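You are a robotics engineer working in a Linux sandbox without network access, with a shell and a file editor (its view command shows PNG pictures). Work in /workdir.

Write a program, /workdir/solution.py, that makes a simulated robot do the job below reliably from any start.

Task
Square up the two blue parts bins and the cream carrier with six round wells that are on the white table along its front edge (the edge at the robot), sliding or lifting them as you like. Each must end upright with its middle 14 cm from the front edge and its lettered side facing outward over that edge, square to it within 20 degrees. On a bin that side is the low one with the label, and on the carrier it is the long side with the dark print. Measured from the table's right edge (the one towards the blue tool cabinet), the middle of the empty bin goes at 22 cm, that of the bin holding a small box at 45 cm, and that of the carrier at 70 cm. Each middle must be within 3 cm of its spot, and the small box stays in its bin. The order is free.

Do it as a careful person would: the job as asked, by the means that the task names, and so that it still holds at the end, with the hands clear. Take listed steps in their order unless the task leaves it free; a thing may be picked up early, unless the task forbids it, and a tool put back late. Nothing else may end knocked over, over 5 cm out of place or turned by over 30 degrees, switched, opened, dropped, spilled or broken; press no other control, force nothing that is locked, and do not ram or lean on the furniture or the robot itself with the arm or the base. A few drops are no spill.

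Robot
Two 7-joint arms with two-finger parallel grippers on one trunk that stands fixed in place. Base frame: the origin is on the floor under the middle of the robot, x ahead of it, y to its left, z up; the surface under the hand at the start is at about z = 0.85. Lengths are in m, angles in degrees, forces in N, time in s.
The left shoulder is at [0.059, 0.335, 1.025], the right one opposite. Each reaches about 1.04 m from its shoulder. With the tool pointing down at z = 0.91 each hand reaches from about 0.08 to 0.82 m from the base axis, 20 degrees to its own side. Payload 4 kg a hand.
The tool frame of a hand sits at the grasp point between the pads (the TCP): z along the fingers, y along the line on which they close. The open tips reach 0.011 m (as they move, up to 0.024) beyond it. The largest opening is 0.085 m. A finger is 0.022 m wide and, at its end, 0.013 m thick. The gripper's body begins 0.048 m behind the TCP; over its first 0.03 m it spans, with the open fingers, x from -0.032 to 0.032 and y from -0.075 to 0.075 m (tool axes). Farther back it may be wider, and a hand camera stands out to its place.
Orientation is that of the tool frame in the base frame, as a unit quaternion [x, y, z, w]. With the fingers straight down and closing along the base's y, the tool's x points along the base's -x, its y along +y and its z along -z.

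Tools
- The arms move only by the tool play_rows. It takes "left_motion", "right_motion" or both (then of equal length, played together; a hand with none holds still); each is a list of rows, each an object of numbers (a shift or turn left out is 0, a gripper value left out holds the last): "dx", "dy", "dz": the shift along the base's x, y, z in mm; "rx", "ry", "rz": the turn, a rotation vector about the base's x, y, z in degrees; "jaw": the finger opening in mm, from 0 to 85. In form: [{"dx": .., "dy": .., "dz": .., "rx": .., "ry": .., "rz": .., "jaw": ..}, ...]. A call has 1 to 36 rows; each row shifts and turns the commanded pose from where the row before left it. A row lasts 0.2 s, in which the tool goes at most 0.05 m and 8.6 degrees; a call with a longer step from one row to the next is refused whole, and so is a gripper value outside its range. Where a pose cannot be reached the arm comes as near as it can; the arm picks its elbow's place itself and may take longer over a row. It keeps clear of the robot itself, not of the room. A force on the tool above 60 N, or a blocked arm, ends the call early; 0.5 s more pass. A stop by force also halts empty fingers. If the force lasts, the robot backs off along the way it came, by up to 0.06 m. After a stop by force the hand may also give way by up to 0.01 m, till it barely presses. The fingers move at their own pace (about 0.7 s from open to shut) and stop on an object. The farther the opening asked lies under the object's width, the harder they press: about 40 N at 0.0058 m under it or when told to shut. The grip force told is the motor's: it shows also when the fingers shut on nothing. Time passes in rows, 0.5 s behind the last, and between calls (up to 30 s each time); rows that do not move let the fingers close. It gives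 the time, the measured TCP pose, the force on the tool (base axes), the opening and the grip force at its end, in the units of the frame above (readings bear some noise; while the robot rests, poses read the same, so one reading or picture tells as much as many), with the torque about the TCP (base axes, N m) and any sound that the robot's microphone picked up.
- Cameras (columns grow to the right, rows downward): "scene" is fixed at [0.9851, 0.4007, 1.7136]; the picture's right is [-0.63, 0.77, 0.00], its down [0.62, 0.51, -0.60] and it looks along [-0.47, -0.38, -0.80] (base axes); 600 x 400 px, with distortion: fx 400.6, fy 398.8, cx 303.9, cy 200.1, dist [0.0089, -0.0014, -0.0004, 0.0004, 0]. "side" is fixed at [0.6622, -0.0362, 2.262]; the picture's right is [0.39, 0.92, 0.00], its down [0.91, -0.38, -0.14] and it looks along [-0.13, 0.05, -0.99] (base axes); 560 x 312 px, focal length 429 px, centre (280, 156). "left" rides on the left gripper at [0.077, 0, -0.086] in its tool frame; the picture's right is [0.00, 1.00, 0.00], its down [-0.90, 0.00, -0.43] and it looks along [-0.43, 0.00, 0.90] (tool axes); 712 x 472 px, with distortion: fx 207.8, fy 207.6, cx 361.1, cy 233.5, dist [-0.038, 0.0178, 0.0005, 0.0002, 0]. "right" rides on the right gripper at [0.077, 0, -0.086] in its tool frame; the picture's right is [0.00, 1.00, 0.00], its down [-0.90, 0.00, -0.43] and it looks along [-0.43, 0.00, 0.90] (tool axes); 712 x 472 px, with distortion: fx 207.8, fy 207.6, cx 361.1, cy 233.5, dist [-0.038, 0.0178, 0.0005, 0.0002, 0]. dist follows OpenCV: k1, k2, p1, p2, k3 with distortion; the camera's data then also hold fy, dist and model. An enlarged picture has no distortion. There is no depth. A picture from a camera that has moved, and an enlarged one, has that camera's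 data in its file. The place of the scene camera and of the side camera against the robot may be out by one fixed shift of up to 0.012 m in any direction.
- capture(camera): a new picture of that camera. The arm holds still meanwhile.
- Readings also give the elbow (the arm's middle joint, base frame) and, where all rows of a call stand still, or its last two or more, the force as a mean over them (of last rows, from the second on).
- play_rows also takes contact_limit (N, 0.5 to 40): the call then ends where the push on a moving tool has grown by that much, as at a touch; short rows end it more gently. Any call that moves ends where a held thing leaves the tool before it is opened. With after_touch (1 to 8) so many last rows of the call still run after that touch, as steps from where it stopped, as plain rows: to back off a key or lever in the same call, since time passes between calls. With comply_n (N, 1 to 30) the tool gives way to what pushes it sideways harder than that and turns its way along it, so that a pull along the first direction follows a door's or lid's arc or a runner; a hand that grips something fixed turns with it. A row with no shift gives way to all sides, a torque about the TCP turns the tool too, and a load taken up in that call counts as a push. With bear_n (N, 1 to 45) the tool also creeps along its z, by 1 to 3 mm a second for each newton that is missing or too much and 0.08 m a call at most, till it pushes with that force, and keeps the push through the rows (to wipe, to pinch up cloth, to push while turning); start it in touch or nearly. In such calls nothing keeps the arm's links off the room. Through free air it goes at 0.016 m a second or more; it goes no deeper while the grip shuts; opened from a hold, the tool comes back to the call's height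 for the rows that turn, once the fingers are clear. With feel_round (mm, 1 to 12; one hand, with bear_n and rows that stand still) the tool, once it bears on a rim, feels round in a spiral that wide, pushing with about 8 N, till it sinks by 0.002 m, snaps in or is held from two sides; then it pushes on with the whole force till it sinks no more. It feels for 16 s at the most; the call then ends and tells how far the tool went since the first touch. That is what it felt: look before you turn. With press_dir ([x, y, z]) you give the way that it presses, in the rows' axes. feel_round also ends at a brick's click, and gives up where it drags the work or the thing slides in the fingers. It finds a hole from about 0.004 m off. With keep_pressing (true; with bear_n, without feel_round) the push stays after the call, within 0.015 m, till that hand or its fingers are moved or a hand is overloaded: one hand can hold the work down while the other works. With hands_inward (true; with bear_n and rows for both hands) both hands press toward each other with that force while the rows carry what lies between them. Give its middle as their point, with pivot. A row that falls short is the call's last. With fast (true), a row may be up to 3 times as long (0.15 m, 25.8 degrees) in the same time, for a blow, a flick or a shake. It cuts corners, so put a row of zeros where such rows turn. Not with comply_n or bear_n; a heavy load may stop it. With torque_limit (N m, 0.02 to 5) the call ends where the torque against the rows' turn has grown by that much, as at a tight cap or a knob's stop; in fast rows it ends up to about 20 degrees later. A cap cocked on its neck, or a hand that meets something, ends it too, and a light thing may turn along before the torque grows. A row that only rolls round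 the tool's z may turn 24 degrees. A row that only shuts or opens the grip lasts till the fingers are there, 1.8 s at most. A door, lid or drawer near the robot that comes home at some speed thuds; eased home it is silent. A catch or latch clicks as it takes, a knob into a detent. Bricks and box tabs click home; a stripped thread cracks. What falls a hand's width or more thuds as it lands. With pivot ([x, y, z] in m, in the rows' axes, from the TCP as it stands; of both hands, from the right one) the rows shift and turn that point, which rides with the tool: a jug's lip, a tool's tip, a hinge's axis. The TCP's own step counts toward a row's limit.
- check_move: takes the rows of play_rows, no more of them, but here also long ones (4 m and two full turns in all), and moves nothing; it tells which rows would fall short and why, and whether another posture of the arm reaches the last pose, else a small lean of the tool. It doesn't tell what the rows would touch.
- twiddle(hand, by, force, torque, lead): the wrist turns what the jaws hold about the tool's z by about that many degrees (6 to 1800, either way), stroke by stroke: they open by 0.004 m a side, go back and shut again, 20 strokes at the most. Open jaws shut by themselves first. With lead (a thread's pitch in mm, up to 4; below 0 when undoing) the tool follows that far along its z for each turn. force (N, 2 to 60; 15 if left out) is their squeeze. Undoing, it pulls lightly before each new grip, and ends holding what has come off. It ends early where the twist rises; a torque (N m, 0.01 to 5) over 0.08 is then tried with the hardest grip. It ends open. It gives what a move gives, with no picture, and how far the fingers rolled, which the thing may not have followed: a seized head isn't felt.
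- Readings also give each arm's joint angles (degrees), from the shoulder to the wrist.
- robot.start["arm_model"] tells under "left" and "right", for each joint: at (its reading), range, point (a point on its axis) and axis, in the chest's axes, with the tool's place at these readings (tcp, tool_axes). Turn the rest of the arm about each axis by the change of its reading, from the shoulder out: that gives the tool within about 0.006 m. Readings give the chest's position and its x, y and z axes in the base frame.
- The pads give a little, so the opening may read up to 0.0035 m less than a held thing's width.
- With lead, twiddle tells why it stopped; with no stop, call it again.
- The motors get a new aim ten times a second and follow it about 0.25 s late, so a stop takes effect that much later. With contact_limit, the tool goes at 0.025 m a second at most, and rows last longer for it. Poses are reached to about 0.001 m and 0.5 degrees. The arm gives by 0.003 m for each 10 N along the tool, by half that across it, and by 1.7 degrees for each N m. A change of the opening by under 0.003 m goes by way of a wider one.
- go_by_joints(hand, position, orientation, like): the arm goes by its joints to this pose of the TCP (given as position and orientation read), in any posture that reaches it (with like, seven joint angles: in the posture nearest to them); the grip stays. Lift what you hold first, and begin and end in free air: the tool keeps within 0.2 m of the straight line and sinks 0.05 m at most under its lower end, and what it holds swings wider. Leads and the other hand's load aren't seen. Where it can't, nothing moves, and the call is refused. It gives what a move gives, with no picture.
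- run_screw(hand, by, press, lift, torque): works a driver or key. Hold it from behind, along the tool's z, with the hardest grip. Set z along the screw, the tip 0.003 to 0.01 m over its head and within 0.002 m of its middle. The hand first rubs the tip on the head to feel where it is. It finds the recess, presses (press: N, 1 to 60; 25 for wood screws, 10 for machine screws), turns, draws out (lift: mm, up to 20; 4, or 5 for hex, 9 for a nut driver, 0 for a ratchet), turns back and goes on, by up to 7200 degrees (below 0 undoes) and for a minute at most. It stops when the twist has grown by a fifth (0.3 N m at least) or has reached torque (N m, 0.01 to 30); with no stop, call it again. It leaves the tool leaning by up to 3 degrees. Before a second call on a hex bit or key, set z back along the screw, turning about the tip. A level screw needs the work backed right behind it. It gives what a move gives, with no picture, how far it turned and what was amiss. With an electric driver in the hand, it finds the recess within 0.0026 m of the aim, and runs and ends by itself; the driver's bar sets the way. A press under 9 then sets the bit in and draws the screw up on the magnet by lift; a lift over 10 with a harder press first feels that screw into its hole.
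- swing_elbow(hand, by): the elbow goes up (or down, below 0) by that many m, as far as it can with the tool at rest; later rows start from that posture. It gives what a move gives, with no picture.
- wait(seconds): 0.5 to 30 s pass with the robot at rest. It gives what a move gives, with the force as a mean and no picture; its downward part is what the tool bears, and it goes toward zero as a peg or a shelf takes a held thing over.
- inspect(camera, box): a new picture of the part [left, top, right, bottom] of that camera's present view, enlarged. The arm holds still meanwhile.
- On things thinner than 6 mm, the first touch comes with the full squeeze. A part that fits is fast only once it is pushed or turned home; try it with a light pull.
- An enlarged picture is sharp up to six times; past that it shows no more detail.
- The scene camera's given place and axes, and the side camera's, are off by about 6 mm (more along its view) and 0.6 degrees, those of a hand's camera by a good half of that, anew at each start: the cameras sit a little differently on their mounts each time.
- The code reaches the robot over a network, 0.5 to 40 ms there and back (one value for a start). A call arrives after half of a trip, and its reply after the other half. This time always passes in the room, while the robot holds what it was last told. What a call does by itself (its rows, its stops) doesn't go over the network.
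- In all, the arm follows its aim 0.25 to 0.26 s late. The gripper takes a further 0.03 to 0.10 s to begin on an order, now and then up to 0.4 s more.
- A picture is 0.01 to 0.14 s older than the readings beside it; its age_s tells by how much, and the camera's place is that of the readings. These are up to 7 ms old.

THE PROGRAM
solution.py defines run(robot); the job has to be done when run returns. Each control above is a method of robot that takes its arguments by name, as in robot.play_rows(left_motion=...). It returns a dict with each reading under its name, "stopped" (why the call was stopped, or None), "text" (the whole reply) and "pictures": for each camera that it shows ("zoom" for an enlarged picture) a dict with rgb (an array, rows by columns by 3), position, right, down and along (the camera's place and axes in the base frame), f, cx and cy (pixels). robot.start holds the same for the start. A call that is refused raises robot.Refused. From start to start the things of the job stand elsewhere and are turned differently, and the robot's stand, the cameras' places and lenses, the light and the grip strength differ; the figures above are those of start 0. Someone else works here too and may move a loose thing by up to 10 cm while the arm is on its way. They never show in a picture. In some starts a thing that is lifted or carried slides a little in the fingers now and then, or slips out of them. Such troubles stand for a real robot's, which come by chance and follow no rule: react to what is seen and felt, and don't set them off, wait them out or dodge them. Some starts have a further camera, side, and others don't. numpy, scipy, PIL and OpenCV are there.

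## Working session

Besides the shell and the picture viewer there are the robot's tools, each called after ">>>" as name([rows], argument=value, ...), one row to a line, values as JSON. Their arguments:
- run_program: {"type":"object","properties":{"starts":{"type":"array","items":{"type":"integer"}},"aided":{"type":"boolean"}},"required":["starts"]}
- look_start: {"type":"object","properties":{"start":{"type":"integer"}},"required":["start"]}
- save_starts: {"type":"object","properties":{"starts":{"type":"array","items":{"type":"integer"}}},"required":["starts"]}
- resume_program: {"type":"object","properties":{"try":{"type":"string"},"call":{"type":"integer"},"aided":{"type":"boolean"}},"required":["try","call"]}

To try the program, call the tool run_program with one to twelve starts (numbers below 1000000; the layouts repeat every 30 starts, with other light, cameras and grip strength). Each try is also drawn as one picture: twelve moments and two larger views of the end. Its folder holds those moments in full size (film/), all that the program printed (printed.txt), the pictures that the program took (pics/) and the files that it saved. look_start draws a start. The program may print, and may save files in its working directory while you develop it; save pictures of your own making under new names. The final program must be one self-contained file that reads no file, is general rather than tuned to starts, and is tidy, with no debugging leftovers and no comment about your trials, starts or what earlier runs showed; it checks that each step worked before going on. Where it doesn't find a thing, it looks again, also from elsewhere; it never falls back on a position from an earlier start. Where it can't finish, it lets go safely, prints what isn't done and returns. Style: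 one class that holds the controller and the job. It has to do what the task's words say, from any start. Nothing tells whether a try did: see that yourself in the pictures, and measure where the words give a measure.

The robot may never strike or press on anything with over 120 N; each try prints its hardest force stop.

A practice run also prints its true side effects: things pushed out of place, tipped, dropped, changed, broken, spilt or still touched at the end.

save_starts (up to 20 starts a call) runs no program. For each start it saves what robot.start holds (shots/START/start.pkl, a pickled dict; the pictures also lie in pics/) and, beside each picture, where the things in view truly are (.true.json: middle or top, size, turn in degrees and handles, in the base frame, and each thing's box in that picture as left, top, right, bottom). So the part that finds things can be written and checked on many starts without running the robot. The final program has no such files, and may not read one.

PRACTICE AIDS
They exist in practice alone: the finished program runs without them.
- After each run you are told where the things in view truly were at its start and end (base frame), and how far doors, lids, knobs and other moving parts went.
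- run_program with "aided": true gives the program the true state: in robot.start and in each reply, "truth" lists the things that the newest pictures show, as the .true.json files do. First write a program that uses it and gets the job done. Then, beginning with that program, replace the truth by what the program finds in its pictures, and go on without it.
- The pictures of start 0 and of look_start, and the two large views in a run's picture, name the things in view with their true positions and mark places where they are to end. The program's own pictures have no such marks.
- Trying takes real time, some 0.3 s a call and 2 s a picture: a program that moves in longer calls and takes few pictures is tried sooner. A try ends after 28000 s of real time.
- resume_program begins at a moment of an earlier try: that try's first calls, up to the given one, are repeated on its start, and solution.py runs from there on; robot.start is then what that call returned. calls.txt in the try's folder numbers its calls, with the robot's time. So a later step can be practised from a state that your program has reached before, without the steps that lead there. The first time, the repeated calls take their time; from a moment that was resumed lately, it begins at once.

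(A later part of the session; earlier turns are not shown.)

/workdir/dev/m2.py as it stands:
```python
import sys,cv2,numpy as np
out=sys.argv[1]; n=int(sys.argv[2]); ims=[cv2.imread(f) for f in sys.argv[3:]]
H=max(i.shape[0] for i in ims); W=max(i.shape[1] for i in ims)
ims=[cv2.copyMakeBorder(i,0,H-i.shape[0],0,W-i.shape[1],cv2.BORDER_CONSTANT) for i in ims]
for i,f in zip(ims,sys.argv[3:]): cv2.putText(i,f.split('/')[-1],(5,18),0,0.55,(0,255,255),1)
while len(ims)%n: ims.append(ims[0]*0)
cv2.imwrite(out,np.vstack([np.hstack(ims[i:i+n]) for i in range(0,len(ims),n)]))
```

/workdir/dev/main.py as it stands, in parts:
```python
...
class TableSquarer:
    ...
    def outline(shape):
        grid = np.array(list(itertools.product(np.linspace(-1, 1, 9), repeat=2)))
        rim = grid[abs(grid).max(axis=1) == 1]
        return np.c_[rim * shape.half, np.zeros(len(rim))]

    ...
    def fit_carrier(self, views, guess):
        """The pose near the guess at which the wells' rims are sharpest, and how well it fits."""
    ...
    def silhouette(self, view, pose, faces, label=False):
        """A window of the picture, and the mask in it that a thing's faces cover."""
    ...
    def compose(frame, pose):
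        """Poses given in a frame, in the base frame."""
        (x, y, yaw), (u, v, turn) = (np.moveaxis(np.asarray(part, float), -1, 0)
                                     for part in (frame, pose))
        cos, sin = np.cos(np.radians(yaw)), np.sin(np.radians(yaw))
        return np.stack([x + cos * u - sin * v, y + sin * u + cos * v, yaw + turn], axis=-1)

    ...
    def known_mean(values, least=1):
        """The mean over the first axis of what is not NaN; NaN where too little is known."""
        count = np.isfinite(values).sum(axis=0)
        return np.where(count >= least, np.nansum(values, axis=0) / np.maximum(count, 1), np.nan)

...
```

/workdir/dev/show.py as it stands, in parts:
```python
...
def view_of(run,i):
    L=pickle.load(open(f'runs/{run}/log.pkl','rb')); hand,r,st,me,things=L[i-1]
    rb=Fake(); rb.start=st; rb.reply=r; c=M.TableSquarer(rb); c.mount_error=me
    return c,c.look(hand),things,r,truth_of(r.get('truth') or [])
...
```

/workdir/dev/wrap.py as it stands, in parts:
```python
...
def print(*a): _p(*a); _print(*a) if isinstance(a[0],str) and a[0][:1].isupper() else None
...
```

>>> run_program(starts=[330014,360015,390016,420017,450018,480019,510020,540021,570022,600023])

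```text
start 330014: the program ran to its end; ended at 185 s after 104 calls; force stops 0; side effects: none; picture: runs/017_start330014/film.png
truly, at the start (base frame, m): blue parts bin middle [0.564, -0.055, 0.899], turned -40.0 degrees; white table top [1.002, 0.258, 0.85], turned -90.0 degrees; blue parts bin middle [0.583, -0.273, 0.899], turned -58.0 degrees; cylinder carrier middle [0.605, 0.294, 0.865], turned -40.0 degrees; small screw box middle [0.555, -0.053, 0.894], turned -58.0 degrees; black cylinder middle [0.76, 0.067, 0.909], turned 21.0 degrees; black cylinder middle [0.811, 0.014, 0.909], turned 58.0 degrees; black cylinder middle [0.81, 0.12, 0.909], turned -16.0 degrees
truly, at the end (base frame, m): blue parts bin middle [0.426, 0.02, 0.899], turned -90.0 degrees; white table top [1.002, 0.258, 0.85], turned -90.0 degrees; blue parts bin middle [0.428, -0.209, 0.899], turned -90.0 degrees; cylinder carrier middle [0.428, 0.269, 0.865], turned -89.0 degrees; emergency stop button middle [0.637, 0.686, 0.995], slid to 0.0 (shut 0.0, open 0.005)
truly, parts that move: emergency stop button slides from 0 (shut) to 5 (open) mm: 0 at the start, 0 to 0 on the way, 0 at the end; loose back film margin turns from -100 (shut) to 100 (open) degrees: -0 at the start, -0 to -0 on the way, -0 at the end; loose front film margin turns from -100 (shut) to 100 (open) degrees: 0.1 at the start, 0.1 to 0.1 on the way, 0.1 at the end
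The carrier is not where it was seen; looking again.
Done: the bin with the box is 13.5 cm from the front edge and 44.9 cm from the right edge, turned 0.2 deg.
Done: the empty bin is 13.7 cm from the front edge and 22.1 cm from the right edge, turned 0.2 deg.
Done: the carrier is 13.7 cm from the front edge and 69.9 cm from the right edge, turned 0.2 deg.

start 360015: the program ran to its end; ended at 186 s after 103 calls; force stops 0; side effects: none; picture: runs/017_start360015/film.png
truly, at the start (base frame, m): blue parts bin middle [0.564, -0.055, 0.899], turned -40.0 degrees; white table top [1.003, 0.257, 0.85], turned -90.0 degrees; blue parts bin middle [0.604, -0.277, 0.899], turned 171.0 degrees; cylinder carrier middle [0.629, 0.408, 0.865], turned -40.0 degrees; small screw box middle [0.555, -0.053, 0.894], turned -58.0 degrees; black cylinder middle [0.76, 0.067, 0.909], turned 21.0 degrees; black cylinder middle [0.81, 0.12, 0.909], turned -16.0 degrees
truly, at the end (base frame, m): blue parts bin middle [0.429, 0.021, 0.899], turned -91.0 degrees; white table top [1.003, 0.257, 0.85], turned -90.0 degrees; blue parts bin middle [0.426, -0.209, 0.899], turned -90.0 degrees; cylinder carrier middle [0.426, 0.267, 0.865], turned -90.0 degrees; emergency stop button middle [0.637, 0.686, 0.995], slid to 0.0 (shut 0.0, open 0.005)
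truly, parts that move: emergency stop button slides from 0 (shut) to 5 (open) mm: 0 at the start, 0 to 0 on the way, 0 at the end; loose back film margin turns from -100 (shut) to 100 (open) degrees: -0 at the start, -0 to -0 on the way, -0 at the end; loose front film margin turns from -100 (shut) to 100 (open) degrees: 0.1 at the start, 0.1 to 0.1 on the way, 0.1 at the end
The fingers could not get round the carrier.
Done: the bin with the box is 13.9 cm from the front edge and 45.2 cm from the right edge, turned -0.5 deg.
Done: the empty bin is 13.6 cm from the front edge and 22.2 cm from the right edge, turned -0.1 deg.
Done: the carrier is 13.6 cm from the front edge and 69.6 cm from the right edge, turned 0.3 deg.

start 390016: the program ran to its end; ended at 179 s after 104 calls; force stops 0; side effects: none; picture: runs/017_start390016/film.png
truly, at the start (base frame, m): blue parts bin middle [0.564, -0.055, 0.899], turned -40.0 degrees; white table top [1.003, 0.257, 0.85], turned -90.0 degrees; blue parts bin middle [0.615, -0.341, 0.899], turned -27.0 degrees; cylinder carrier middle [0.596, 0.299, 0.865], turned -40.0 degrees; small screw box middle [0.555, -0.053, 0.894], turned -58.0 degrees
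truly, at the end (base frame, m): blue parts bin middle [0.425, 0.025, 0.899], turned -90.0 degrees; white table top [1.003, 0.257, 0.85], turned -90.0 degrees; blue parts bin middle [0.426, -0.206, 0.899], turned -90.0 degrees; cylinder carrier middle [0.428, 0.274, 0.865], turned -90.0 degrees; emergency stop button middle [0.637, 0.686, 0.995], slid to 0.0 (shut 0.0, open 0.005)
truly, parts that move: emergency stop button slides from 0 (shut) to 5 (open) mm: 0 at the start, 0 to 0 on the way, 0 at the end
The empty bin is not where it was seen; looking again.
Done: the bin with the box is 13.4 cm from the front edge and 45.3 cm from the right edge, turned 0.7 deg.
Done: the empty bin is 13.5 cm from the front edge and 22.1 cm from the right edge, turned 0.3 deg.
Done: the carrier is 13.7 cm from the front edge and 70.1 cm from the right edge, turned 0.1 deg.

start 420017: the program ran to its end; ended at 205 s after 119 calls; force stops 0; side effects: none; picture: runs/017_start420017/film.png
truly, at the start (base frame, m): blue parts bin middle [0.564, -0.055, 0.899], turned -40.0 degrees; blue parts bin middle [0.611, -0.351, 0.899], turned -65.0 degrees; cylinder carrier middle [0.654, 0.285, 0.865], turned -40.0 degrees; small screw box middle [0.555, -0.053, 0.894], turned -58.0 degrees; black cylinder middle [0.76, 0.067, 0.909], turned 21.0 degrees; black cylinder middle [0.81, 0.12, 0.909], turned -16.0 degrees; black cylinder middle [0.811, 0.014, 0.909], turned 58.0 degrees
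truly, at the end (base frame, m): blue parts bin middle [0.429, 0.021, 0.899], turned -91.0 degrees; white table top [1.003, 0.257, 0.85], turned -90.0 degrees; blue parts bin middle [0.427, -0.21, 0.899], turned -90.0 degrees; cylinder carrier middle [0.427, 0.27, 0.865], turned -90.0 degrees; emergency stop button middle [0.637, 0.686, 0.995], slid to 0.0 (shut 0.0, open 0.005)
truly, parts that move: emergency stop button slides from 0 (shut) to 5 (open) mm: 0 at the start, 0 to 0 on the way, 0 at the end; loose back film margin turns from -100 (shut) to 100 (open) degrees: -0 at the start, -0 to -0 on the way, -0 at the end
The carrier slipped or met something on the way.
Done: the bin with the box is 13.9 cm from the front edge and 45.1 cm from the right edge, turned -1.6 deg.
Done: the empty bin is 13.6 cm from the front edge and 22.1 cm from the right edge, turned -0.1 deg.
Done: the carrier is 13.6 cm from the front edge and 69.8 cm from the right edge, turned 0.2 deg.

start 450018: the program ran to its end; ended at 168 s after 91 calls; force stops 0; side effects: none; picture: runs/017_start450018/film.png
truly, at the start (base frame, m): blue parts bin middle [0.514, -0.055, 0.899], turned -40.0 degrees; blue parts bin middle [0.6, -0.291, 0.899], turned -25.0 degrees; cylinder carrier middle [0.618, 0.364, 0.865], turned -40.0 degrees; small screw box middle [0.505, -0.053, 0.894], turned -58.0 degrees; black cylinder middle [0.71, 0.067, 0.909], turned 21.0 degrees; black cylinder middle [0.76, 0.12, 0.909], turned -16.0 degrees; black cylinder middle [0.761, 0.014, 0.909], turned 58.0 degrees; black cylinder middle [0.809, 0.174, 0.909], turned -53.0 degrees; black cylinder middle [0.812, 0.069, 0.909], turned 95.0 degrees
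truly, at the end (base frame, m): blue parts bin middle [0.376, 0.024, 0.899], turned -90.0 degrees; white table top [0.953, 0.257, 0.85], turned -90.0 degrees; blue parts bin middle [0.378, -0.209, 0.899], turned -90.0 degrees; cylinder carrier middle [0.383, 0.275, 0.865], turned -90.0 degrees; emergency stop button middle [0.587, 0.686, 0.995], slid to 0.0 (shut 0.0, open 0.005); loose back film margin middle [0.723, 0.651, 1.019], turned to -0.0 degrees (shut -100.0, open 100.0)
truly, parts that move: emergency stop button slides from 0 (shut) to 5 (open) mm: 0 at the start, 0 to 0 on the way, 0 at the end; loose back film margin turns from -100 (shut) to 100 (open) degrees: -0 at the start, -0 to -0 on the way, -0 at the end; loose front film margin turns from -100 (shut) to 100 (open) degrees: 0.1 at the start, 0.1 to 0.1 on the way, 0.1 at the end
Done: the bin with the box is 13.2 cm from the front edge and 45.4 cm from the right edge, turned 0.3 deg.
Done: the empty bin is 13.6 cm from the front edge and 22.1 cm from the right edge, turned -0.8 deg.
Done: the carrier is 14.2 cm from the front edge and 70.4 cm from the right edge, turned 0.2 deg.

start 480019: the program ran to its end; ended at 188 s after 103 calls; force stops 0; side effects: none; picture: runs/017_start480019/film.png
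truly, at the start (base frame, m): blue parts bin middle [0.614, -0.105, 0.899], turned -40.0 degrees; white table top [1.053, 0.207, 0.85], turned -90.0 degrees; blue parts bin middle [0.688, -0.347, 0.899], turned -66.0 degrees; cylinder carrier middle [0.701, 0.356, 0.865], turned -40.0 degrees; small screw box middle [0.605, -0.103, 0.894], turned -58.0 degrees; black cylinder middle [0.81, 0.017, 0.909], turned 21.0 degrees
truly, at the end (base frame, m): blue parts bin middle [0.474, -0.027, 0.899], turned -90.0 degrees; white table top [1.053, 0.207, 0.85], turned -90.0 degrees; blue parts bin middle [0.475, -0.261, 0.899], turned -90.0 degrees; cylinder carrier middle [0.48, 0.221, 0.865], turned -90.0 degrees; emergency stop button middle [0.687, 0.636, 0.995], slid to 0.0 (shut 0.0, open 0.005)
truly, parts that move: emergency stop button slides from 0 (shut) to 5 (open) mm: 0 at the start, 0 to 0 on the way, 0 at the end; loose back film margin turns from -100 (shut) to 100 (open) degrees: -0 at the start, -0 to -0 on the way, -0 at the end; loose front film margin turns from -100 (shut) to 100 (open) degrees: 0.1 at the start, 0.1 to 0.1 on the way, 0.1 at the end
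The fingers could not get round the empty bin.
Done: the bin with the box is 13.4 cm from the front edge and 45.2 cm from the right edge, turned -0.6 deg.
Done: the empty bin is 13.4 cm from the front edge and 21.8 cm from the right edge, turned 0.2 deg.
Done: the carrier is 14.1 cm from the front edge and 69.8 cm from the right edge, turned -0.2 deg.

start 510020: the program ran to its end; ended at 210 s after 118 calls; force stops 0; side effects: none; picture: runs/017_start510020/film.png
truly, at the start (base frame, m): blue parts bin middle [0.564, -0.055, 0.899], turned -40.0 degrees; blue parts bin middle [0.64, -0.347, 0.899], turned 180.0 degrees; cylinder carrier middle [0.665, 0.335, 0.865], turned -40.0 degrees; small screw box middle [0.555, -0.053, 0.894], turned -58.0 degrees; black cylinder middle [0.76, 0.067, 0.909], turned 21.0 degrees; black cylinder middle [0.81, 0.12, 0.909], turned -16.0 degrees
truly, at the end (base frame, m): blue parts bin middle [0.426, 0.021, 0.899], turned -90.0 degrees; white table top [1.003, 0.257, 0.85], turned -90.0 degrees; blue parts bin middle [0.428, -0.21, 0.899], turned -90.0 degrees; cylinder carrier middle [0.429, 0.271, 0.865], turned -90.0 degrees; emergency stop button middle [0.637, 0.686, 0.995], slid to 0.0 (shut 0.0, open 0.005); small screw box middle [0.422, 0.029, 0.894], turned -108.0 degrees
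truly, parts that move: emergency stop button slides from 0 (shut) to 5 (open) mm: 0 at the start, 0 to 0 on the way, 0 at the end; loose back film margin turns from -100 (shut) to 100 (open) degrees: -0 at the start, -0 to -0 on the way, -0 at the end; loose front film margin turns from -100 (shut) to 100 (open) degrees: 0.1 at the start, 0.1 to 0.1 on the way, 0.1 at the end
The carrier slipped or met something on the way.
Done: the bin with the box is 13.5 cm from the front edge and 45.1 cm from the right edge, turned -0.1 deg.
Done: the empty bin is 13.7 cm from the front edge and 22.0 cm from the right edge, turned 0.3 deg.
Done: the carrier is 13.8 cm from the front edge and 70.0 cm from the right edge, turned 0.5 deg.

start 540021: the program ran to its end; ended at 170 s after 91 calls; force stops 0; side effects: none; picture: runs/017_start540021/film.png
truly, at the start (base frame, m): blue parts bin middle [0.514, -0.055, 0.899], turned -40.0 degrees; white table top [0.953, 0.257, 0.85], turned -90.0 degrees; blue parts bin middle [0.591, -0.271, 0.899], turned 7.0 degrees; cylinder carrier middle [0.556, 0.401, 0.865], turned -40.0 degrees; small screw box middle [0.505, -0.053, 0.894], turned -58.0 degrees; black cylinder middle [0.71, 0.067, 0.909], turned 21.0 degrees; black cylinder middle [0.76, 0.12, 0.909], turned -16.0 degrees; black cylinder middle [0.809, 0.174, 0.909], turned -53.0 degrees; black cylinder middle [0.761, 0.014, 0.909], turned 58.0 degrees; black cylinder middle [0.812, 0.069, 0.909], turned 95.0 degrees; black cylinder middle [0.863, 0.228, 0.909], turned -90.0 degrees; emergency stop button middle [0.587, 0.686, 0.995], slid to 0.0 (shut 0.0, open 0.005)
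truly, at the end (base frame, m): blue parts bin middle [0.379, 0.023, 0.899], turned -90.0 degrees; white table top [0.953, 0.257, 0.85], turned -90.0 degrees; blue parts bin middle [0.38, -0.21, 0.899], turned -90.0 degrees; cylinder carrier middle [0.378, 0.268, 0.865], turned -91.0 degrees; emergency stop button middle [0.587, 0.686, 0.995], slid to 0.0 (shut 0.0, open 0.005); small screw box middle [0.375, 0.031, 0.894], turned -108.0 degrees; loose back film margin middle [0.723, 0.651, 1.019], turned to -0.0 degrees (shut -100.0, open 100.0)
truly, parts that move: emergency stop button slides from 0 (shut) to 5 (open) mm: 0 at the start, 0 to 0 on the way, 0 at the end; loose back film margin turns from -100 (shut) to 100 (open) degrees: -0 at the start, -0 to -0 on the way, -0 at the end; loose front film margin turns from -100 (shut) to 100 (open) degrees: 0.1 at the start, 0.1 to 0.1 on the way, 0.1 at the end
Done: the bin with the box is 13.6 cm from the front edge and 45.2 cm from the right edge, turned -0.2 deg.
Done: the empty bin is 14.0 cm from the front edge and 21.9 cm from the right edge, turned 0.6 deg.
Done: the carrier is 13.6 cm from the front edge and 69.6 cm from the right edge, turned -0.7 deg.

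start 570022: the program ran to its end; ended at 236 s after 141 calls; force stops 0; side effects: none; picture: runs/017_start570022/film.png
truly, at the start (base frame, m): blue parts bin middle [0.514, -0.105, 0.899], turned -40.0 degrees; white table top [0.952, 0.208, 0.85], turned -90.0 degrees; blue parts bin middle [0.596, -0.384, 0.899], turned -67.0 degrees; cylinder carrier middle [0.574, 0.222, 0.865], turned -40.0 degrees; small screw box middle [0.505, -0.103, 0.894], turned -58.0 degrees; black cylinder middle [0.71, 0.017, 0.909], turned 21.0 degrees; black cylinder middle [0.76, 0.07, 0.909], turned -16.0 degrees; black cylinder middle [0.761, -0.036, 0.909], turned 58.0 degrees; black cylinder middle [0.809, 0.124, 0.909], turned -53.0 degrees; black cylinder middle [0.812, 0.019, 0.909], turned 95.0 degrees
truly, at the end (base frame, m): blue parts bin middle [0.38, -0.02, 0.899], turned -90.0 degrees; white table top [0.952, 0.208, 0.85], turned -90.0 degrees; blue parts bin middle [0.381, -0.255, 0.899], turned -90.0 degrees; cylinder carrier middle [0.378, 0.228, 0.865], turned -90.0 degrees; emergency stop button middle [0.587, 0.636, 0.995], slid to 0.0 (shut 0.0, open 0.005); loose back film margin middle [0.723, 0.601, 1.019], turned to -0.0 degrees (shut -100.0, open 100.0); wooden dowel middle [0.623, 0.64, 0.899], turned -55.0 degrees; loose front film margin middle [0.583, 0.711, 0.922], turned to 0.1 degrees (shut -100.0, open 100.0)
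truly, parts that move: emergency stop button slides from 0 (shut) to 5 (open) mm: 0 at the start, 0 to 0 on the way, 0 at the end; loose back film margin turns from -100 (shut) to 100 (open) degrees: -0 at the start, -0 to -0 on the way, -0 at the end; loose front film margin turns from -100 (shut) to 100 (open) degrees: 0.1 at the start, 0.1 to 0.1 on the way, 0.1 at the end
The carrier slipped or met something on the way.
The fingers missed the carrier.
Done: the bin with the box is 13.9 cm from the front edge and 45.6 cm from the right edge, turned -0.1 deg.
Done: the empty bin is 13.9 cm from the front edge and 22.2 cm from the right edge, turned 0.7 deg.
Done: the carrier is 13.9 cm from the front edge and 70.2 cm from the right edge, turned -0.1 deg.

start 600023: the program ran to its end; ended at 159 s after 89 calls; force stops 0; side effects: none; picture: runs/017_start600023/film.png
truly, at the start (base frame, m): blue parts bin middle [0.564, -0.055, 0.899], turned -40.0 degrees; white table top [1.002, 0.258, 0.85], turned -90.0 degrees; blue parts bin middle [0.612, -0.305, 0.899], turned 48.0 degrees; cylinder carrier middle [0.659, 0.385, 0.865], turned -40.0 degrees; small screw box middle [0.555, -0.053, 0.894], turned -58.0 degrees
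truly, at the end (base frame, m): blue parts bin middle [0.426, 0.022, 0.899], turned -90.0 degrees; white table top [1.002, 0.258, 0.85], turned -90.0 degrees; blue parts bin middle [0.427, -0.213, 0.899], turned -90.0 degrees; cylinder carrier middle [0.428, 0.269, 0.865], turned -90.0 degrees; emergency stop button middle [0.637, 0.686, 0.995], slid to 0.0 (shut 0.0, open 0.005)
truly, parts that move: emergency stop button slides from 0 (shut) to 5 (open) mm: 0 at the start, 0 to 0 on the way, 0 at the end; loose back film margin turns from -100 (shut) to 100 (open) degrees: -0 at the start, -0 to -0 on the way, -0 at the end; loose front film margin turns from -100 (shut) to 100 (open) degrees: 0.1 at the start, 0.1 to 0.1 on the way, 0.1 at the end
Done: the bin with the box is 13.6 cm from the front edge and 45.0 cm from the right edge, turned 0.2 deg.
Done: the empty bin is 13.7 cm from the front edge and 21.6 cm from the right edge, turned 0.2 deg.
Done: the carrier is 13.7 cm from the front edge and 69.7 cm from the right edge, turned 0.2 deg.
```

View /workdir/runs/017_start570022/film.png

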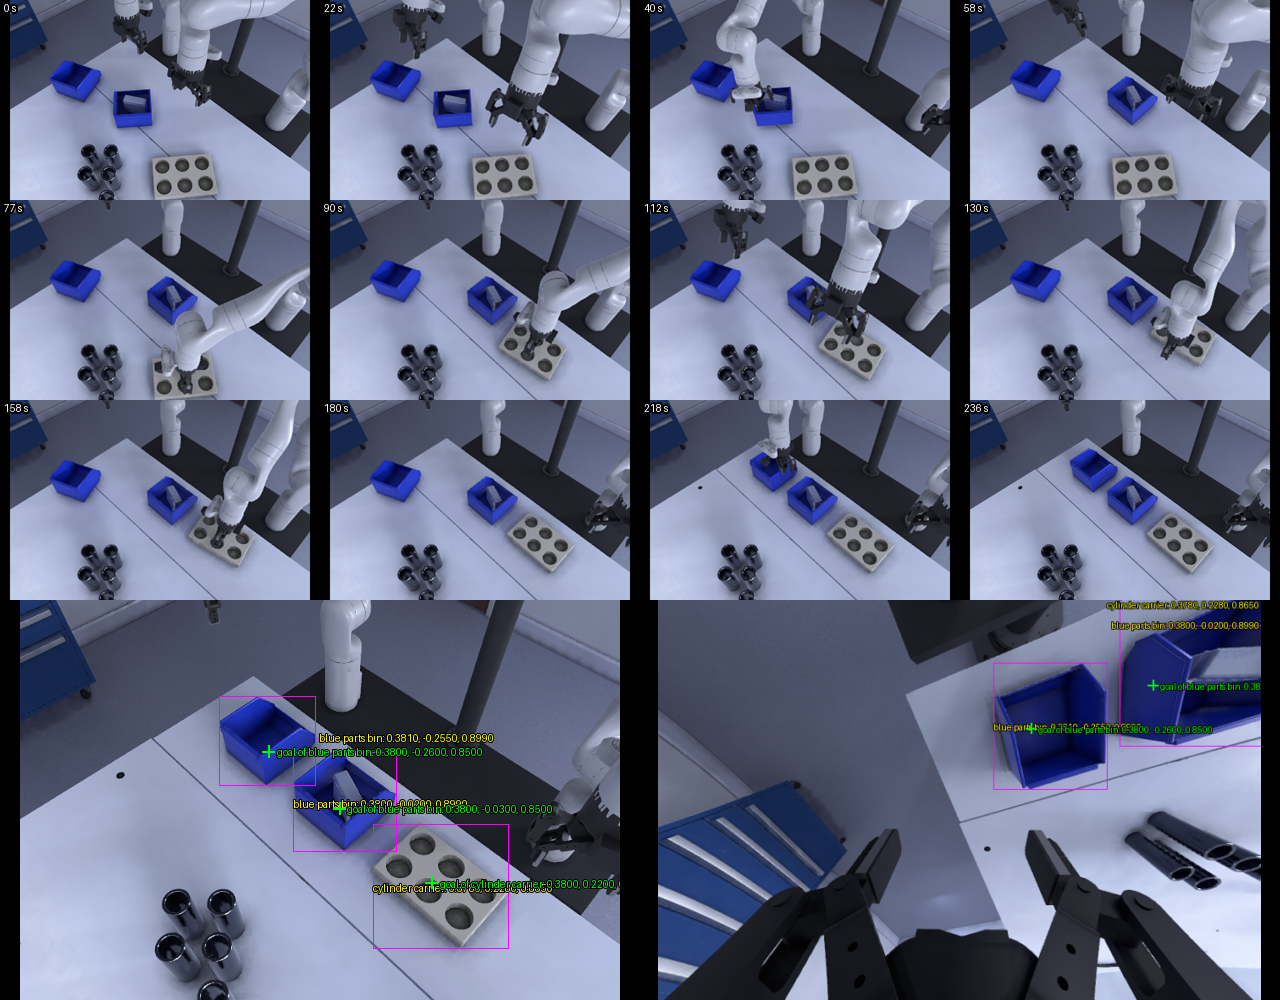

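```bash
cd /workdir && cat runs/017_start570022/calls.txt | awk '{printf "%s:%s:%s  ", $1,$2,$4} END{print ""}'; ls runs/017_start570022/pics/*.png | xargs -n1 basename | tr '\n' ' '; echo; echo;  cat runs/017_start480019/calls.txt | awk '{printf "%s:%s:%s  ", $1,$2,$4} END{print ""}'; ls runs/017_start480019/pics/*.png | xargs -n1 basename | tr '\n' ' '
```

```text
1:1.6:play_rows  2:1.6:capture  3:1.7:capture  4:3.5:play_rows  5:3.5:capture  6:3.5:capture  7:15.2:play_rows  8:15.2:check_move  9:17.8:play_rows  10:17.8:capture  11:17.9:inspect  12:20.0:play_rows  13:20.1:capture  14:20.1:capture  15:21.7:play_rows  16:21.8:capture  17:21.8:capture  18:28.2:play_rows  19:29.0:check_move  20:32.7:play_rows  21:32.7:capture  22:33.8:play_rows  23:37.4:play_rows  24:37.4:capture  25:38.8:play_rows  26:40.1:play_rows  27:41.1:play_rows  28:49.0:play_rows  29:50.1:play_rows  30:51.3:play_rows  31:53.0:play_rows  32:58.1:play_rows  33:58.1:capture  34:58.2:capture  35:59.8:play_rows  36:59.8:capture  37:59.8:capture  38:65.9:play_rows  39:66.5:check_move  40:70.5:play_rows  41:70.5:capture  42:71.5:play_rows  43:77.2:play_rows  44:77.3:capture  45:78.7:play_rows  46:80.0:play_rows  47:84.8:play_rows  48:88.1:play_rows  49:88.8:play_rows  50:90.3:play_rows  51:92.8:play_rows  52:96.0:play_rows  53:96.0:capture  54:96.0:capture  55:97.7:play_rows  56:97.7:capture  57:97.8:capture  58:105.3:play_rows  59:105.3:check_move  60:107.4:play_rows  61:107.4:capture  62:107.6:inspect  63:110.5:play_rows  64:110.5:capture  65:110.7:capture  66:112.3:play_rows  67:112.3:capture  68:112.4:capture  69:119.3:play_rows  70:120.1:play_rows  71:120.6:check_move  72:123.5:play_rows  73:123.5:capture  74:124.5:play_rows  75:130.3:play_rows  76:130.3:capture  77:131.7:play_rows  78:133.1:play_rows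  79:136.0:play_rows  80:139.1:play_rows  81:139.1:capture  82:139.2:capture  83:140.8:play_rows  84:140.8:capture  85:140.9:capture  86:147.3:play_rows  87:148.0:play_rows  88:148.6:check_move  89:151.5:play_rows  90:151.5:capture  91:152.5:play_rows  92:158.3:play_rows  93:158.3:capture  94:159.7:play_rows  95:161.1:play_rows  96:162.0:play_rows  97:163.4:play_rows  98:165.0:play_rows  99:166.3:play_rows  100:169.2:play_rows  101:171.9:play_rows  102:171.9:capture  103:172.0:capture  104:173.7:play_rows  105:173.7:capture  106:173.8:capture  107:180.0:play_rows  108:181.2:play_rows  109:181.2:check_move  110:183.3:play_rows  111:183.3:capture  112:183.5:inspect  113:185.6:play_rows  114:185.7:capture  115:185.8:capture  116:187.3:play_rows  117:187.4:capture  118:187.4:capture  119:193.8:play_rows  120:194.5:play_rows  121:194.9:check_move  122:199.2:play_rows  123:199.2:capture  124:200.3:play_rows  125:203.9:play_rows  126:203.9:capture  127:205.4:play_rows  128:206.9:play_rows  129:212.4:play_rows  130:217.7:play_rows  131:218.6:play_rows  132:219.8:play_rows  133:221.5:play_rows  134:226.6:play_rows  135:226.6:capture  136:226.7:capture  137:228.3:play_rows  138:228.3:capture  139:228.4:capture  140:235.1:play_rows  141:235.8:play_rows  
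000_left.png 000_right.png 000_scene.png 000_side.png 002_left.png 003_right.png 005_left.png 006_right.png 011_left.png 012_zoom.png 014_left.png 015_right.png 018_left.png 019_right.png 024_right.png 028_right.png 040_left.png 041_right.png 043_left.png 044_right.png 049_left.png 054_left.png 066_left.png 067_right.png 069_left.png 070_right.png 075_left.png 076_zoom.png 078_left.png 079_right.png 082_left.png 083_right.png 089_left.png 093_left.png 099_left.png 100_right.png 102_left.png 103_right.png 109_left.png 113_left.png 123_left.png 124_right.png 126_left.png 127_right.png 133_left.png 134_zoom.png 136_left.png 137_right.png 139_left.png 140_right.png 146_right.png 149_right.png 160_left.png 161_right.png 163_left.png 164_right.png 

1:1.4:play_rows  2:1.4:capture  3:1.6:capture  4:3.2:play_rows  5:3.2:capture  6:3.3:capture  7:15.3:play_rows  8:15.3:check_move  9:17.9:play_rows  10:17.9:capture  11:18.1:inspect  12:20.2:play_rows  13:20.2:capture  14:20.3:capture  15:22.0:play_rows  16:22.0:capture  17:22.1:capture  18:27.7:play_rows  19:28.6:check_move  20:32.6:play_rows  21:32.6:capture  22:33.7:play_rows  23:37.3:play_rows  24:37.3:capture  25:38.8:play_rows  26:40.2:play_rows  27:44.5:play_rows  28:49.1:play_rows  29:50.7:play_rows  30:52.0:play_rows  31:54.2:play_rows  32:59.3:play_rows  33:59.4:capture  34:59.4:capture  35:61.1:play_rows  36:61.1:capture  37:61.2:capture  38:67.3:play_rows  39:68.0:check_move  40:72.4:play_rows  41:72.4:capture  42:73.5:play_rows  43:76.1:play_rows  44:77.1:play_rows  45:78.6:play_rows  46:83.2:play_rows  47:83.2:capture  48:83.3:capture  49:84.9:play_rows  50:84.9:capture  51:85.0:capture  52:90.9:play_rows  53:91.6:check_move  54:96.0:play_rows  55:96.0:capture  56:97.1:play_rows  57:100.8:play_rows  58:100.8:capture  59:102.3:play_rows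  60:103.7:play_rows  61:107.5:play_rows  62:111.3:play_rows  63:113.0:play_rows  64:114.1:play_rows  65:116.3:play_rows  66:121.4:play_rows  67:121.5:capture  68:121.6:capture  69:123.2:play_rows  70:123.3:capture  71:123.4:capture  72:131.0:play_rows  73:131.7:check_move  74:135.6:play_rows  75:135.6:capture  76:136.8:play_rows  77:142.6:play_rows  78:142.6:capture  79:144.1:play_rows  80:145.5:play_rows  81:151.4:play_rows  82:157.5:play_rows  83:159.3:play_rows  84:160.7:play_rows  85:163.6:play_rows  86:166.4:play_rows  87:166.4:capture  88:166.5:capture  89:168.2:play_rows  90:168.2:capture  91:168.3:capture  92:174.5:play_rows  93:174.5:check_move  94:176.5:play_rows  95:176.5:capture  96:176.7:inspect  97:178.9:play_rows  98:178.9:capture  99:179.0:capture  100:180.6:play_rows  101:180.7:capture  102:180.8:capture  103:187.6:play_rows  
000_left.png 000_right.png 000_scene.png 000_side.png 002_left.png 003_right.png 005_left.png 006_right.png 011_left.png 012_zoom.png 014_left.png 015_right.png 018_left.png 019_right.png 024_right.png 028_right.png 041_left.png 042_right.png 044_left.png 045_right.png 051_right.png 058_left.png 059_right.png 062_left.png 063_right.png 069_right.png 072_right.png 084_left.png 085_right.png 087_left.png 088_right.png 093_left.png 097_left.png 108_left.png 109_right.png 111_left.png 112_right.png 117_left.png 118_zoom.png 120_left.png 121_right.png 123_left.png 124_right.png 
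```

```bash
cd /workdir && P=runs/017_start570022/pics; Q=runs/017_start480019/pics; python dev/m2.py dev/miss.png 3 $P/078_left.png $P/089_left.png $P/093_left.png $P/099_left.png $P/109_left.png $P/113_left.png $Q/042_right.png $Q/051_right.png $Q/059_right.png
```

```text
(no output)
```

View /workdir/dev/miss.png

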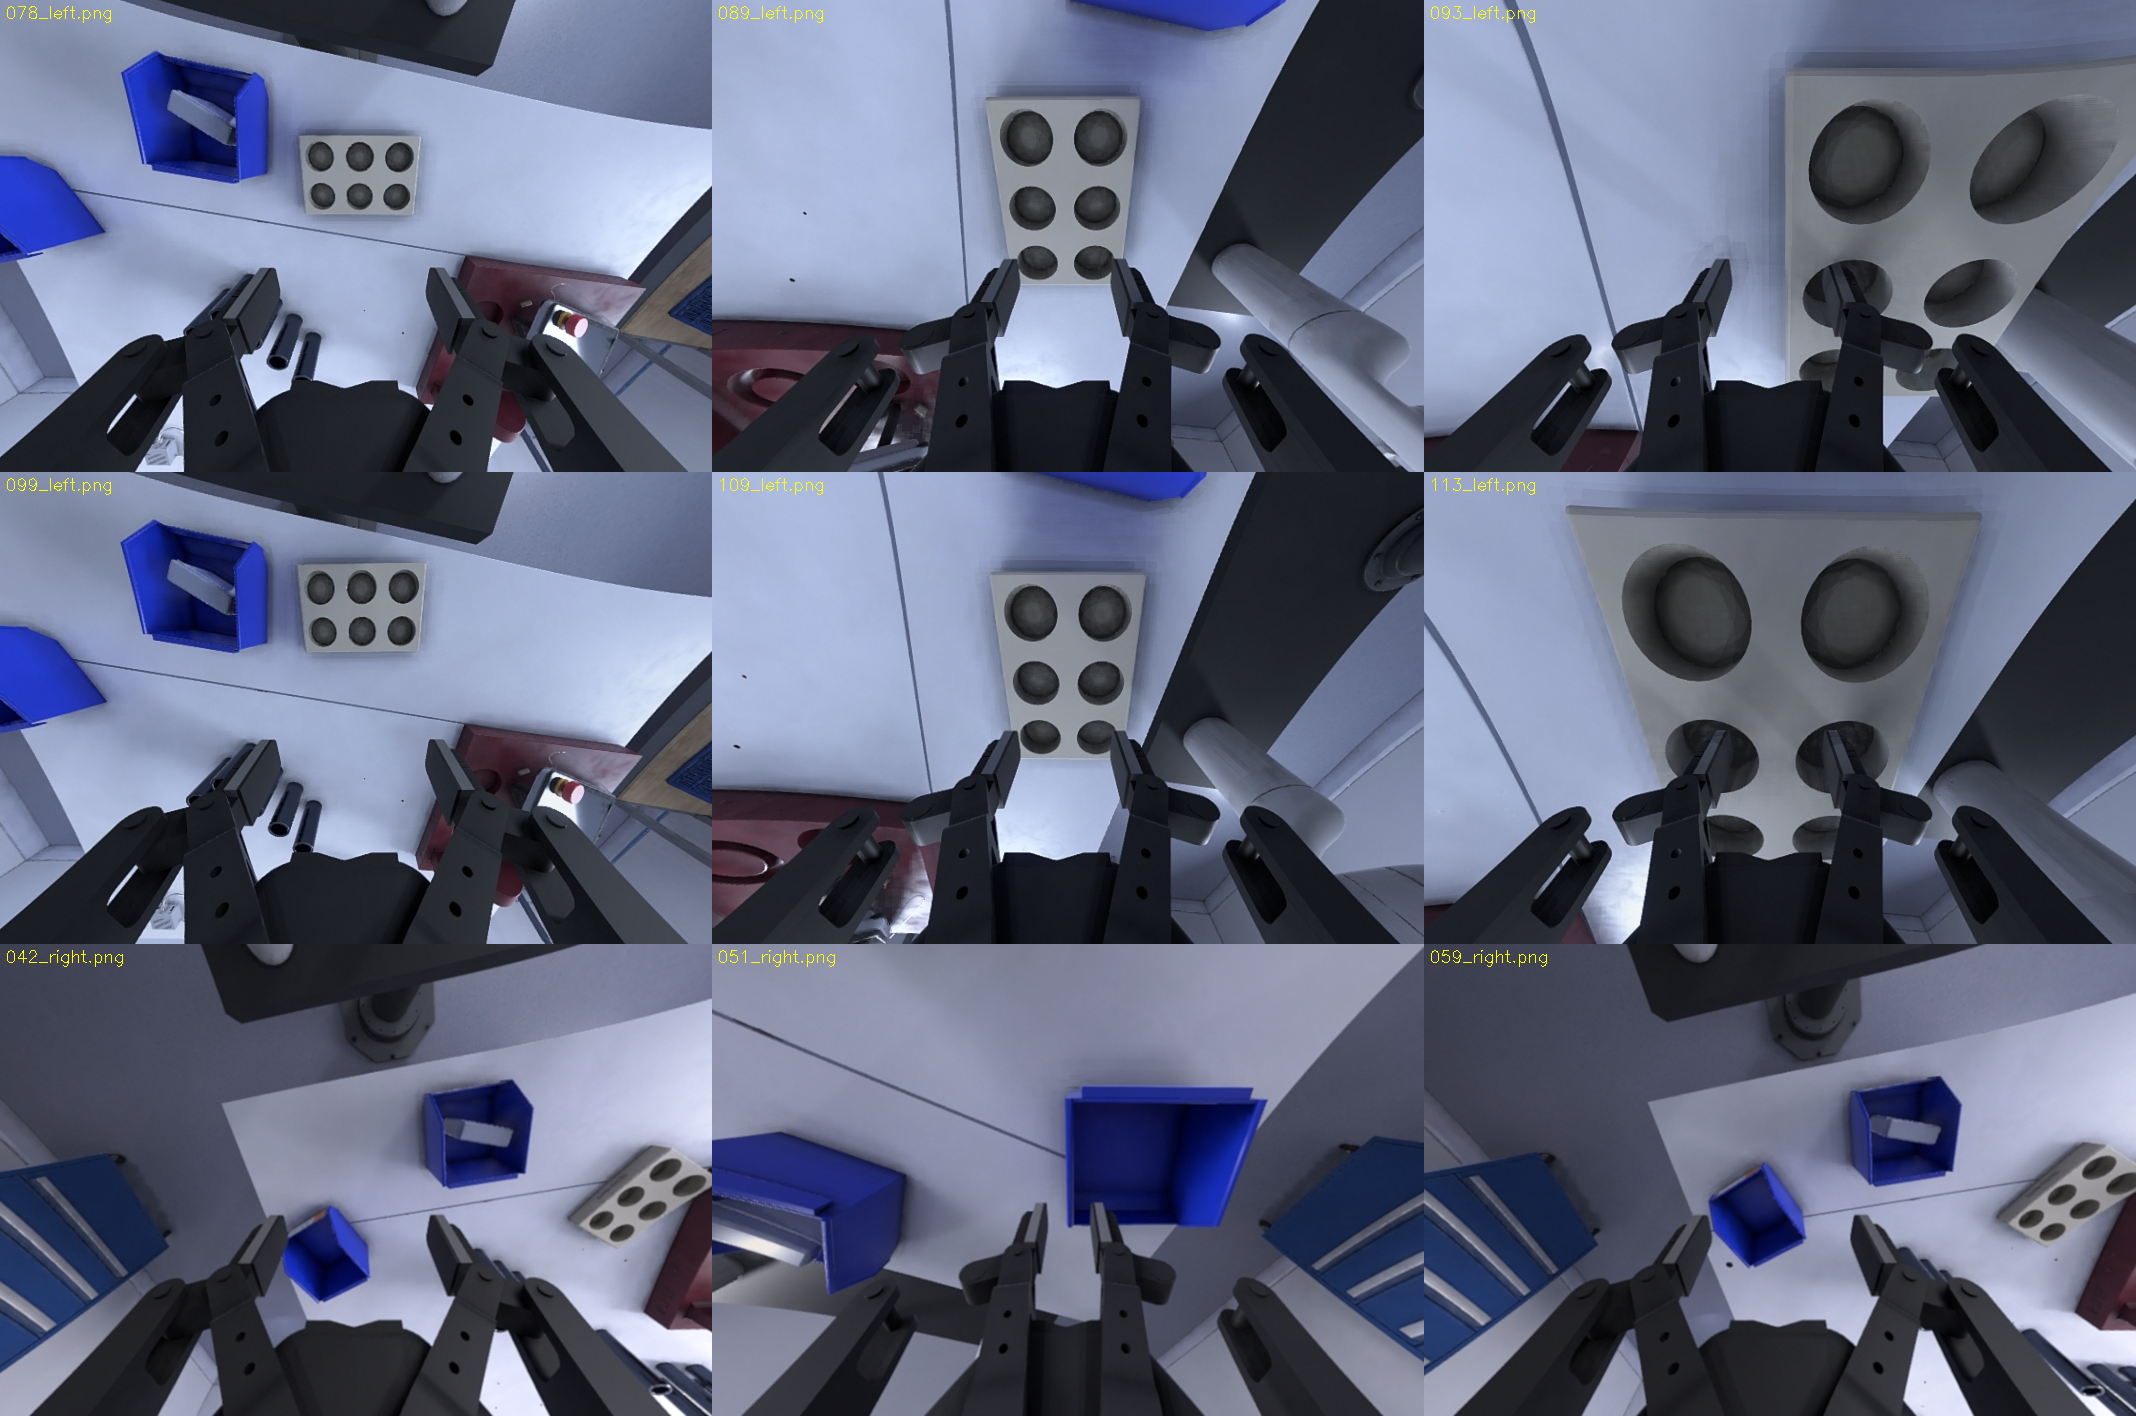

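```bash
cd /workdir && grep -h "close carri" runs/0*/dev.txt | awk '{for(i=1;i<=NF;i++) if($i=="fit") print $3,$(i+1)}' | sort | uniq -c | sort -k2,2 -k3,3n | head -40; echo; grep -h "close \(bin\|empty\)" runs/0*/dev.txt | sed 's/bin w/binw/' | awk '{for(i=1;i<=NF;i++) if($i=="fit") print $3,$(i+1)}' | sort | uniq -c | sort -k2,2 -k3,3n | head -40; cat dev/close.py | head -50; ls runs/*/log.pkl | wc -l
```

```text
      2 True 0.78
      1 True 0.82
      1 True 0.83
      1 True 0.84
      1 True 0.87
      1 True 0.93
      1 True 0.94
      3 True 0.96
      1 True 0.97
      3 True 0.98
     16 True 0.99
    137 True 1.00

      1 False 0.41
      2 False 0.58
      4 False 0.59
      1 False 0.87
      1 False 0.90
      1 False 0.98
      1 False 0.99
      1 False 1.00
      2 True 0.62
      1 True 0.66
      1 True 0.67
      1 True 0.68
      1 True 0.69
      1 True 0.70
      1 True 0.71
      4 True 0.72
      3 True 0.73
      4 True 0.74
      3 True 0.75
      2 True 0.76
      2 True 0.77
      5 True 0.78
      2 True 0.79
      1 True 0.80
      2 True 0.81
      2 True 0.82
      4 True 0.83
      3 True 0.84
      5 True 0.85
      1 True 0.86
      7 True 0.87
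      2 True 0.88
      3 True 0.89
      8 True 0.90
      4 True 0.91
      7 True 0.92
      3 True 0.93
      9 True 0.94
     10 True 0.95
      9 True 0.96
import sys,glob,re,pickle,numpy as np
sys.path.insert(0,'dev')
import main as M
from show import view_of
from multiprocessing import Pool
def job(d):
    run=d.split('/')[1]; out=[]
    for l in open(d+'/dev.txt'):
        m=re.match(r'  close (.....) (\w+) .*fit (\S+).* pic (\d+)',l)
        if not m or m[1]=='carri': continue
        c,v,things,r,T=view_of(run,int(m[4])); n=[k for k in things if k[:5]==m[1]][0]
        p,f=c.fit_bin([v],things[n],[q for k,q in things.items() if k not in (n,M.CARRIER)])
        out.append(f'{m[3]}>{f:.2f}')
    return run,out
with Pool(6) as P:
    for r in P.map(job,sorted(glob.glob(sys.argv[1]))): print(r[0],*r[1])
46
```

```bash
cd /workdir && sed -n 1,40p dev/show.py; cat > dev/spill.py <<'E'
import sys,glob,re,pickle,numpy as np
sys.path.insert(0,'dev')
import main as M
from scipy import ndimage
from show import view_of
from multiprocessing import Pool
def spill(c,v,pose):
    faces=[np.concatenate([c.outline(M.CARRIER_SHAPE)+(0,0,z) for z in (0,M.CARRIER_TOP)])]
    window,mask=c.silhouette(v,pose,faces)
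    d=ndimage.distance_transform_edt(~mask)
    band=v.cream[window][(d>5)&(d<12)]
    return c.known_mean(np.clip((band-0.03)/0.06,0,1))
def job(d):
    run=d.split('/')[1]; out=[]
    for l in open(d+'/dev.txt'):
        m=re.match(r'  close (.....) (\w+) .*fit (\S+).* pic (\d+)',l)
        if not m or m[1]!='carri': continue
        try: c,v,things,r,T=view_of(run,int(m[4]))
        except Exception as e: continue
        p,f=c.fit_carrier([v],things[M.CARRIER]); row=[v.tcp[2],f,spill(c,v,p)]
        for sh in [(0.071,0,0),(-0.071,0,0),(0,0.0705,0),(0,-0.0705,0)]:
            q,g=c.fit_carrier([v],c.compose(p,sh)); row+=[g,spill(c,v,q)]
        out.append((run,m[4],row))
    return out
if __name__=='__main__':
  with Pool(6) as P: R=sum(P.map(job,[d for d in sorted(glob.glob('runs/0*')) if glob.glob(d+'/dev.txt')]),[])
  pickle.dump(R,open('dev/spill.pkl','wb'))
  A=np.array([r[2] for r in R],float); np.set_printoptions(precision=2,suppress=True,linewidth=200)
  for nm,s in (('down',A[:,0]<0.95),('hover',(A[:,0]>0.95)&(A[:,0]<1.025)),('print',A[:,0]>1.025)):
    print(nm,s.sum()); print(np.nanpercentile(A[s][:,1:],[0,10,50,90,100],axis=0))
E
python dev/spill.py
```

```text
import sys,pickle,numpy as np,cv2
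sys.path.insert(0,'dev')
import main as M
from off import Fake,truth_of
def view_of(run,i):
    L=pickle.load(open(f'runs/{run}/log.pkl','rb')); hand,r,st,me,things=L[i-1]
    rb=Fake(); rb.start=st; rb.reply=r; c=M.TableSquarer(rb); c.mount_error=me
    return c,c.look(hand),things,r,truth_of(r.get('truth') or [])
if __name__=='__main__':
  ims=[]
  for a in sys.argv[1:]:
    run,i=a.split(':'); c,v,things,r,T=view_of(run,int(i))
    p=r['pictures'][v.hand]
    K=np.array([[v.focal[0],0,v.centre[0]],[0,v.focal[1],v.centre[1]],[0,0,1]])
    im=cv2.undistort(p['rgb'],K,np.array(p['dist']))[...,::-1].copy()
    im=np.clip((im/255.)**0.7*255,0,255).astype(np.uint8)
    b=np.dstack([np.where(np.isnan(v.blue),60,(v.blue+1)*127)]*3).astype(np.uint8); b[np.isnan(v.blue)]=(0,60,0)
    for n,pose in things.items():
        if n==M.CARRIER:
            an=np.radians(np.arange(0,360,15))
            for w in M.WELLS:
                for q in c.project(v,c.place(pose,w+0.025*np.c_[np.cos(an),np.sin(an),0*an])): cv2.circle(im,tuple(np.clip(q,-999,999).astype(int).tolist()),1,(0,0,255),-1)
            continue
        w,m=c.silhouette(v,pose,M.BIN_FACES,label=True); full=np.zeros(v.blue.shape,np.uint8); full[w]=m
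        cs,_=cv2.findContours(full,cv2.RETR_LIST,cv2.CHAIN_APPROX_NONE)
        for x in (im,b): cv2.drawContours(x,cs,-1,(0,0,255),1)
    ims.append(np.hstack([im,b]))
  cv2.imwrite('dev/m.png',np.vstack(ims))
down 48
[[0.78 0.   0.1  0.   0.2  0.   0.   0.   0.   0.  ]
 [0.86 0.   0.27 0.   0.27 0.   0.   0.02 0.71 0.  ]
 [1.   0.   0.33 0.   0.33 0.   0.   0.06 1.   0.  ]
 [1.   0.   0.4  0.35 0.4  0.33 0.29 0.47 1.   0.17]
 [1.   0.04 0.95 0.45 0.56 0.57 0.99 0.58 1.   0.42]]
hover 52
[[0.98 0.   0.33 0.22 0.29 0.22 0.15 0.14 0.33 0.09]
 [1.   0.   0.36 0.24 0.32 0.25 0.47 0.23 0.6  0.1 ]
 [1.   0.   0.37 0.26 0.36 0.25 0.5  0.28 0.64 0.12]
 [1.   0.   0.41 0.29 0.4  0.27 0.61 0.31 0.66 0.17]
 [1.   0.01 0.5  0.31 0.49 0.35 1.   0.44 0.67 0.33]]
print 68
[[ 0.99  0.   -0.06  0.35  0.42  0.05  0.43  0.12  0.4   0.12]
 [ 0.99  0.    0.02  0.37  0.47  0.07  0.51  0.14  0.45  0.13]
 [ 1.    0.    0.09  0.39  0.55  0.08  0.56  0.16  0.51  0.14]
 [ 1.    0.    0.28  0.48  0.59  0.12  0.62  0.25  0.57  0.15]
 [ 1.    0.02  0.36  0.5   0.69  0.22  0.71  0.41  0.59  0.16]]
```

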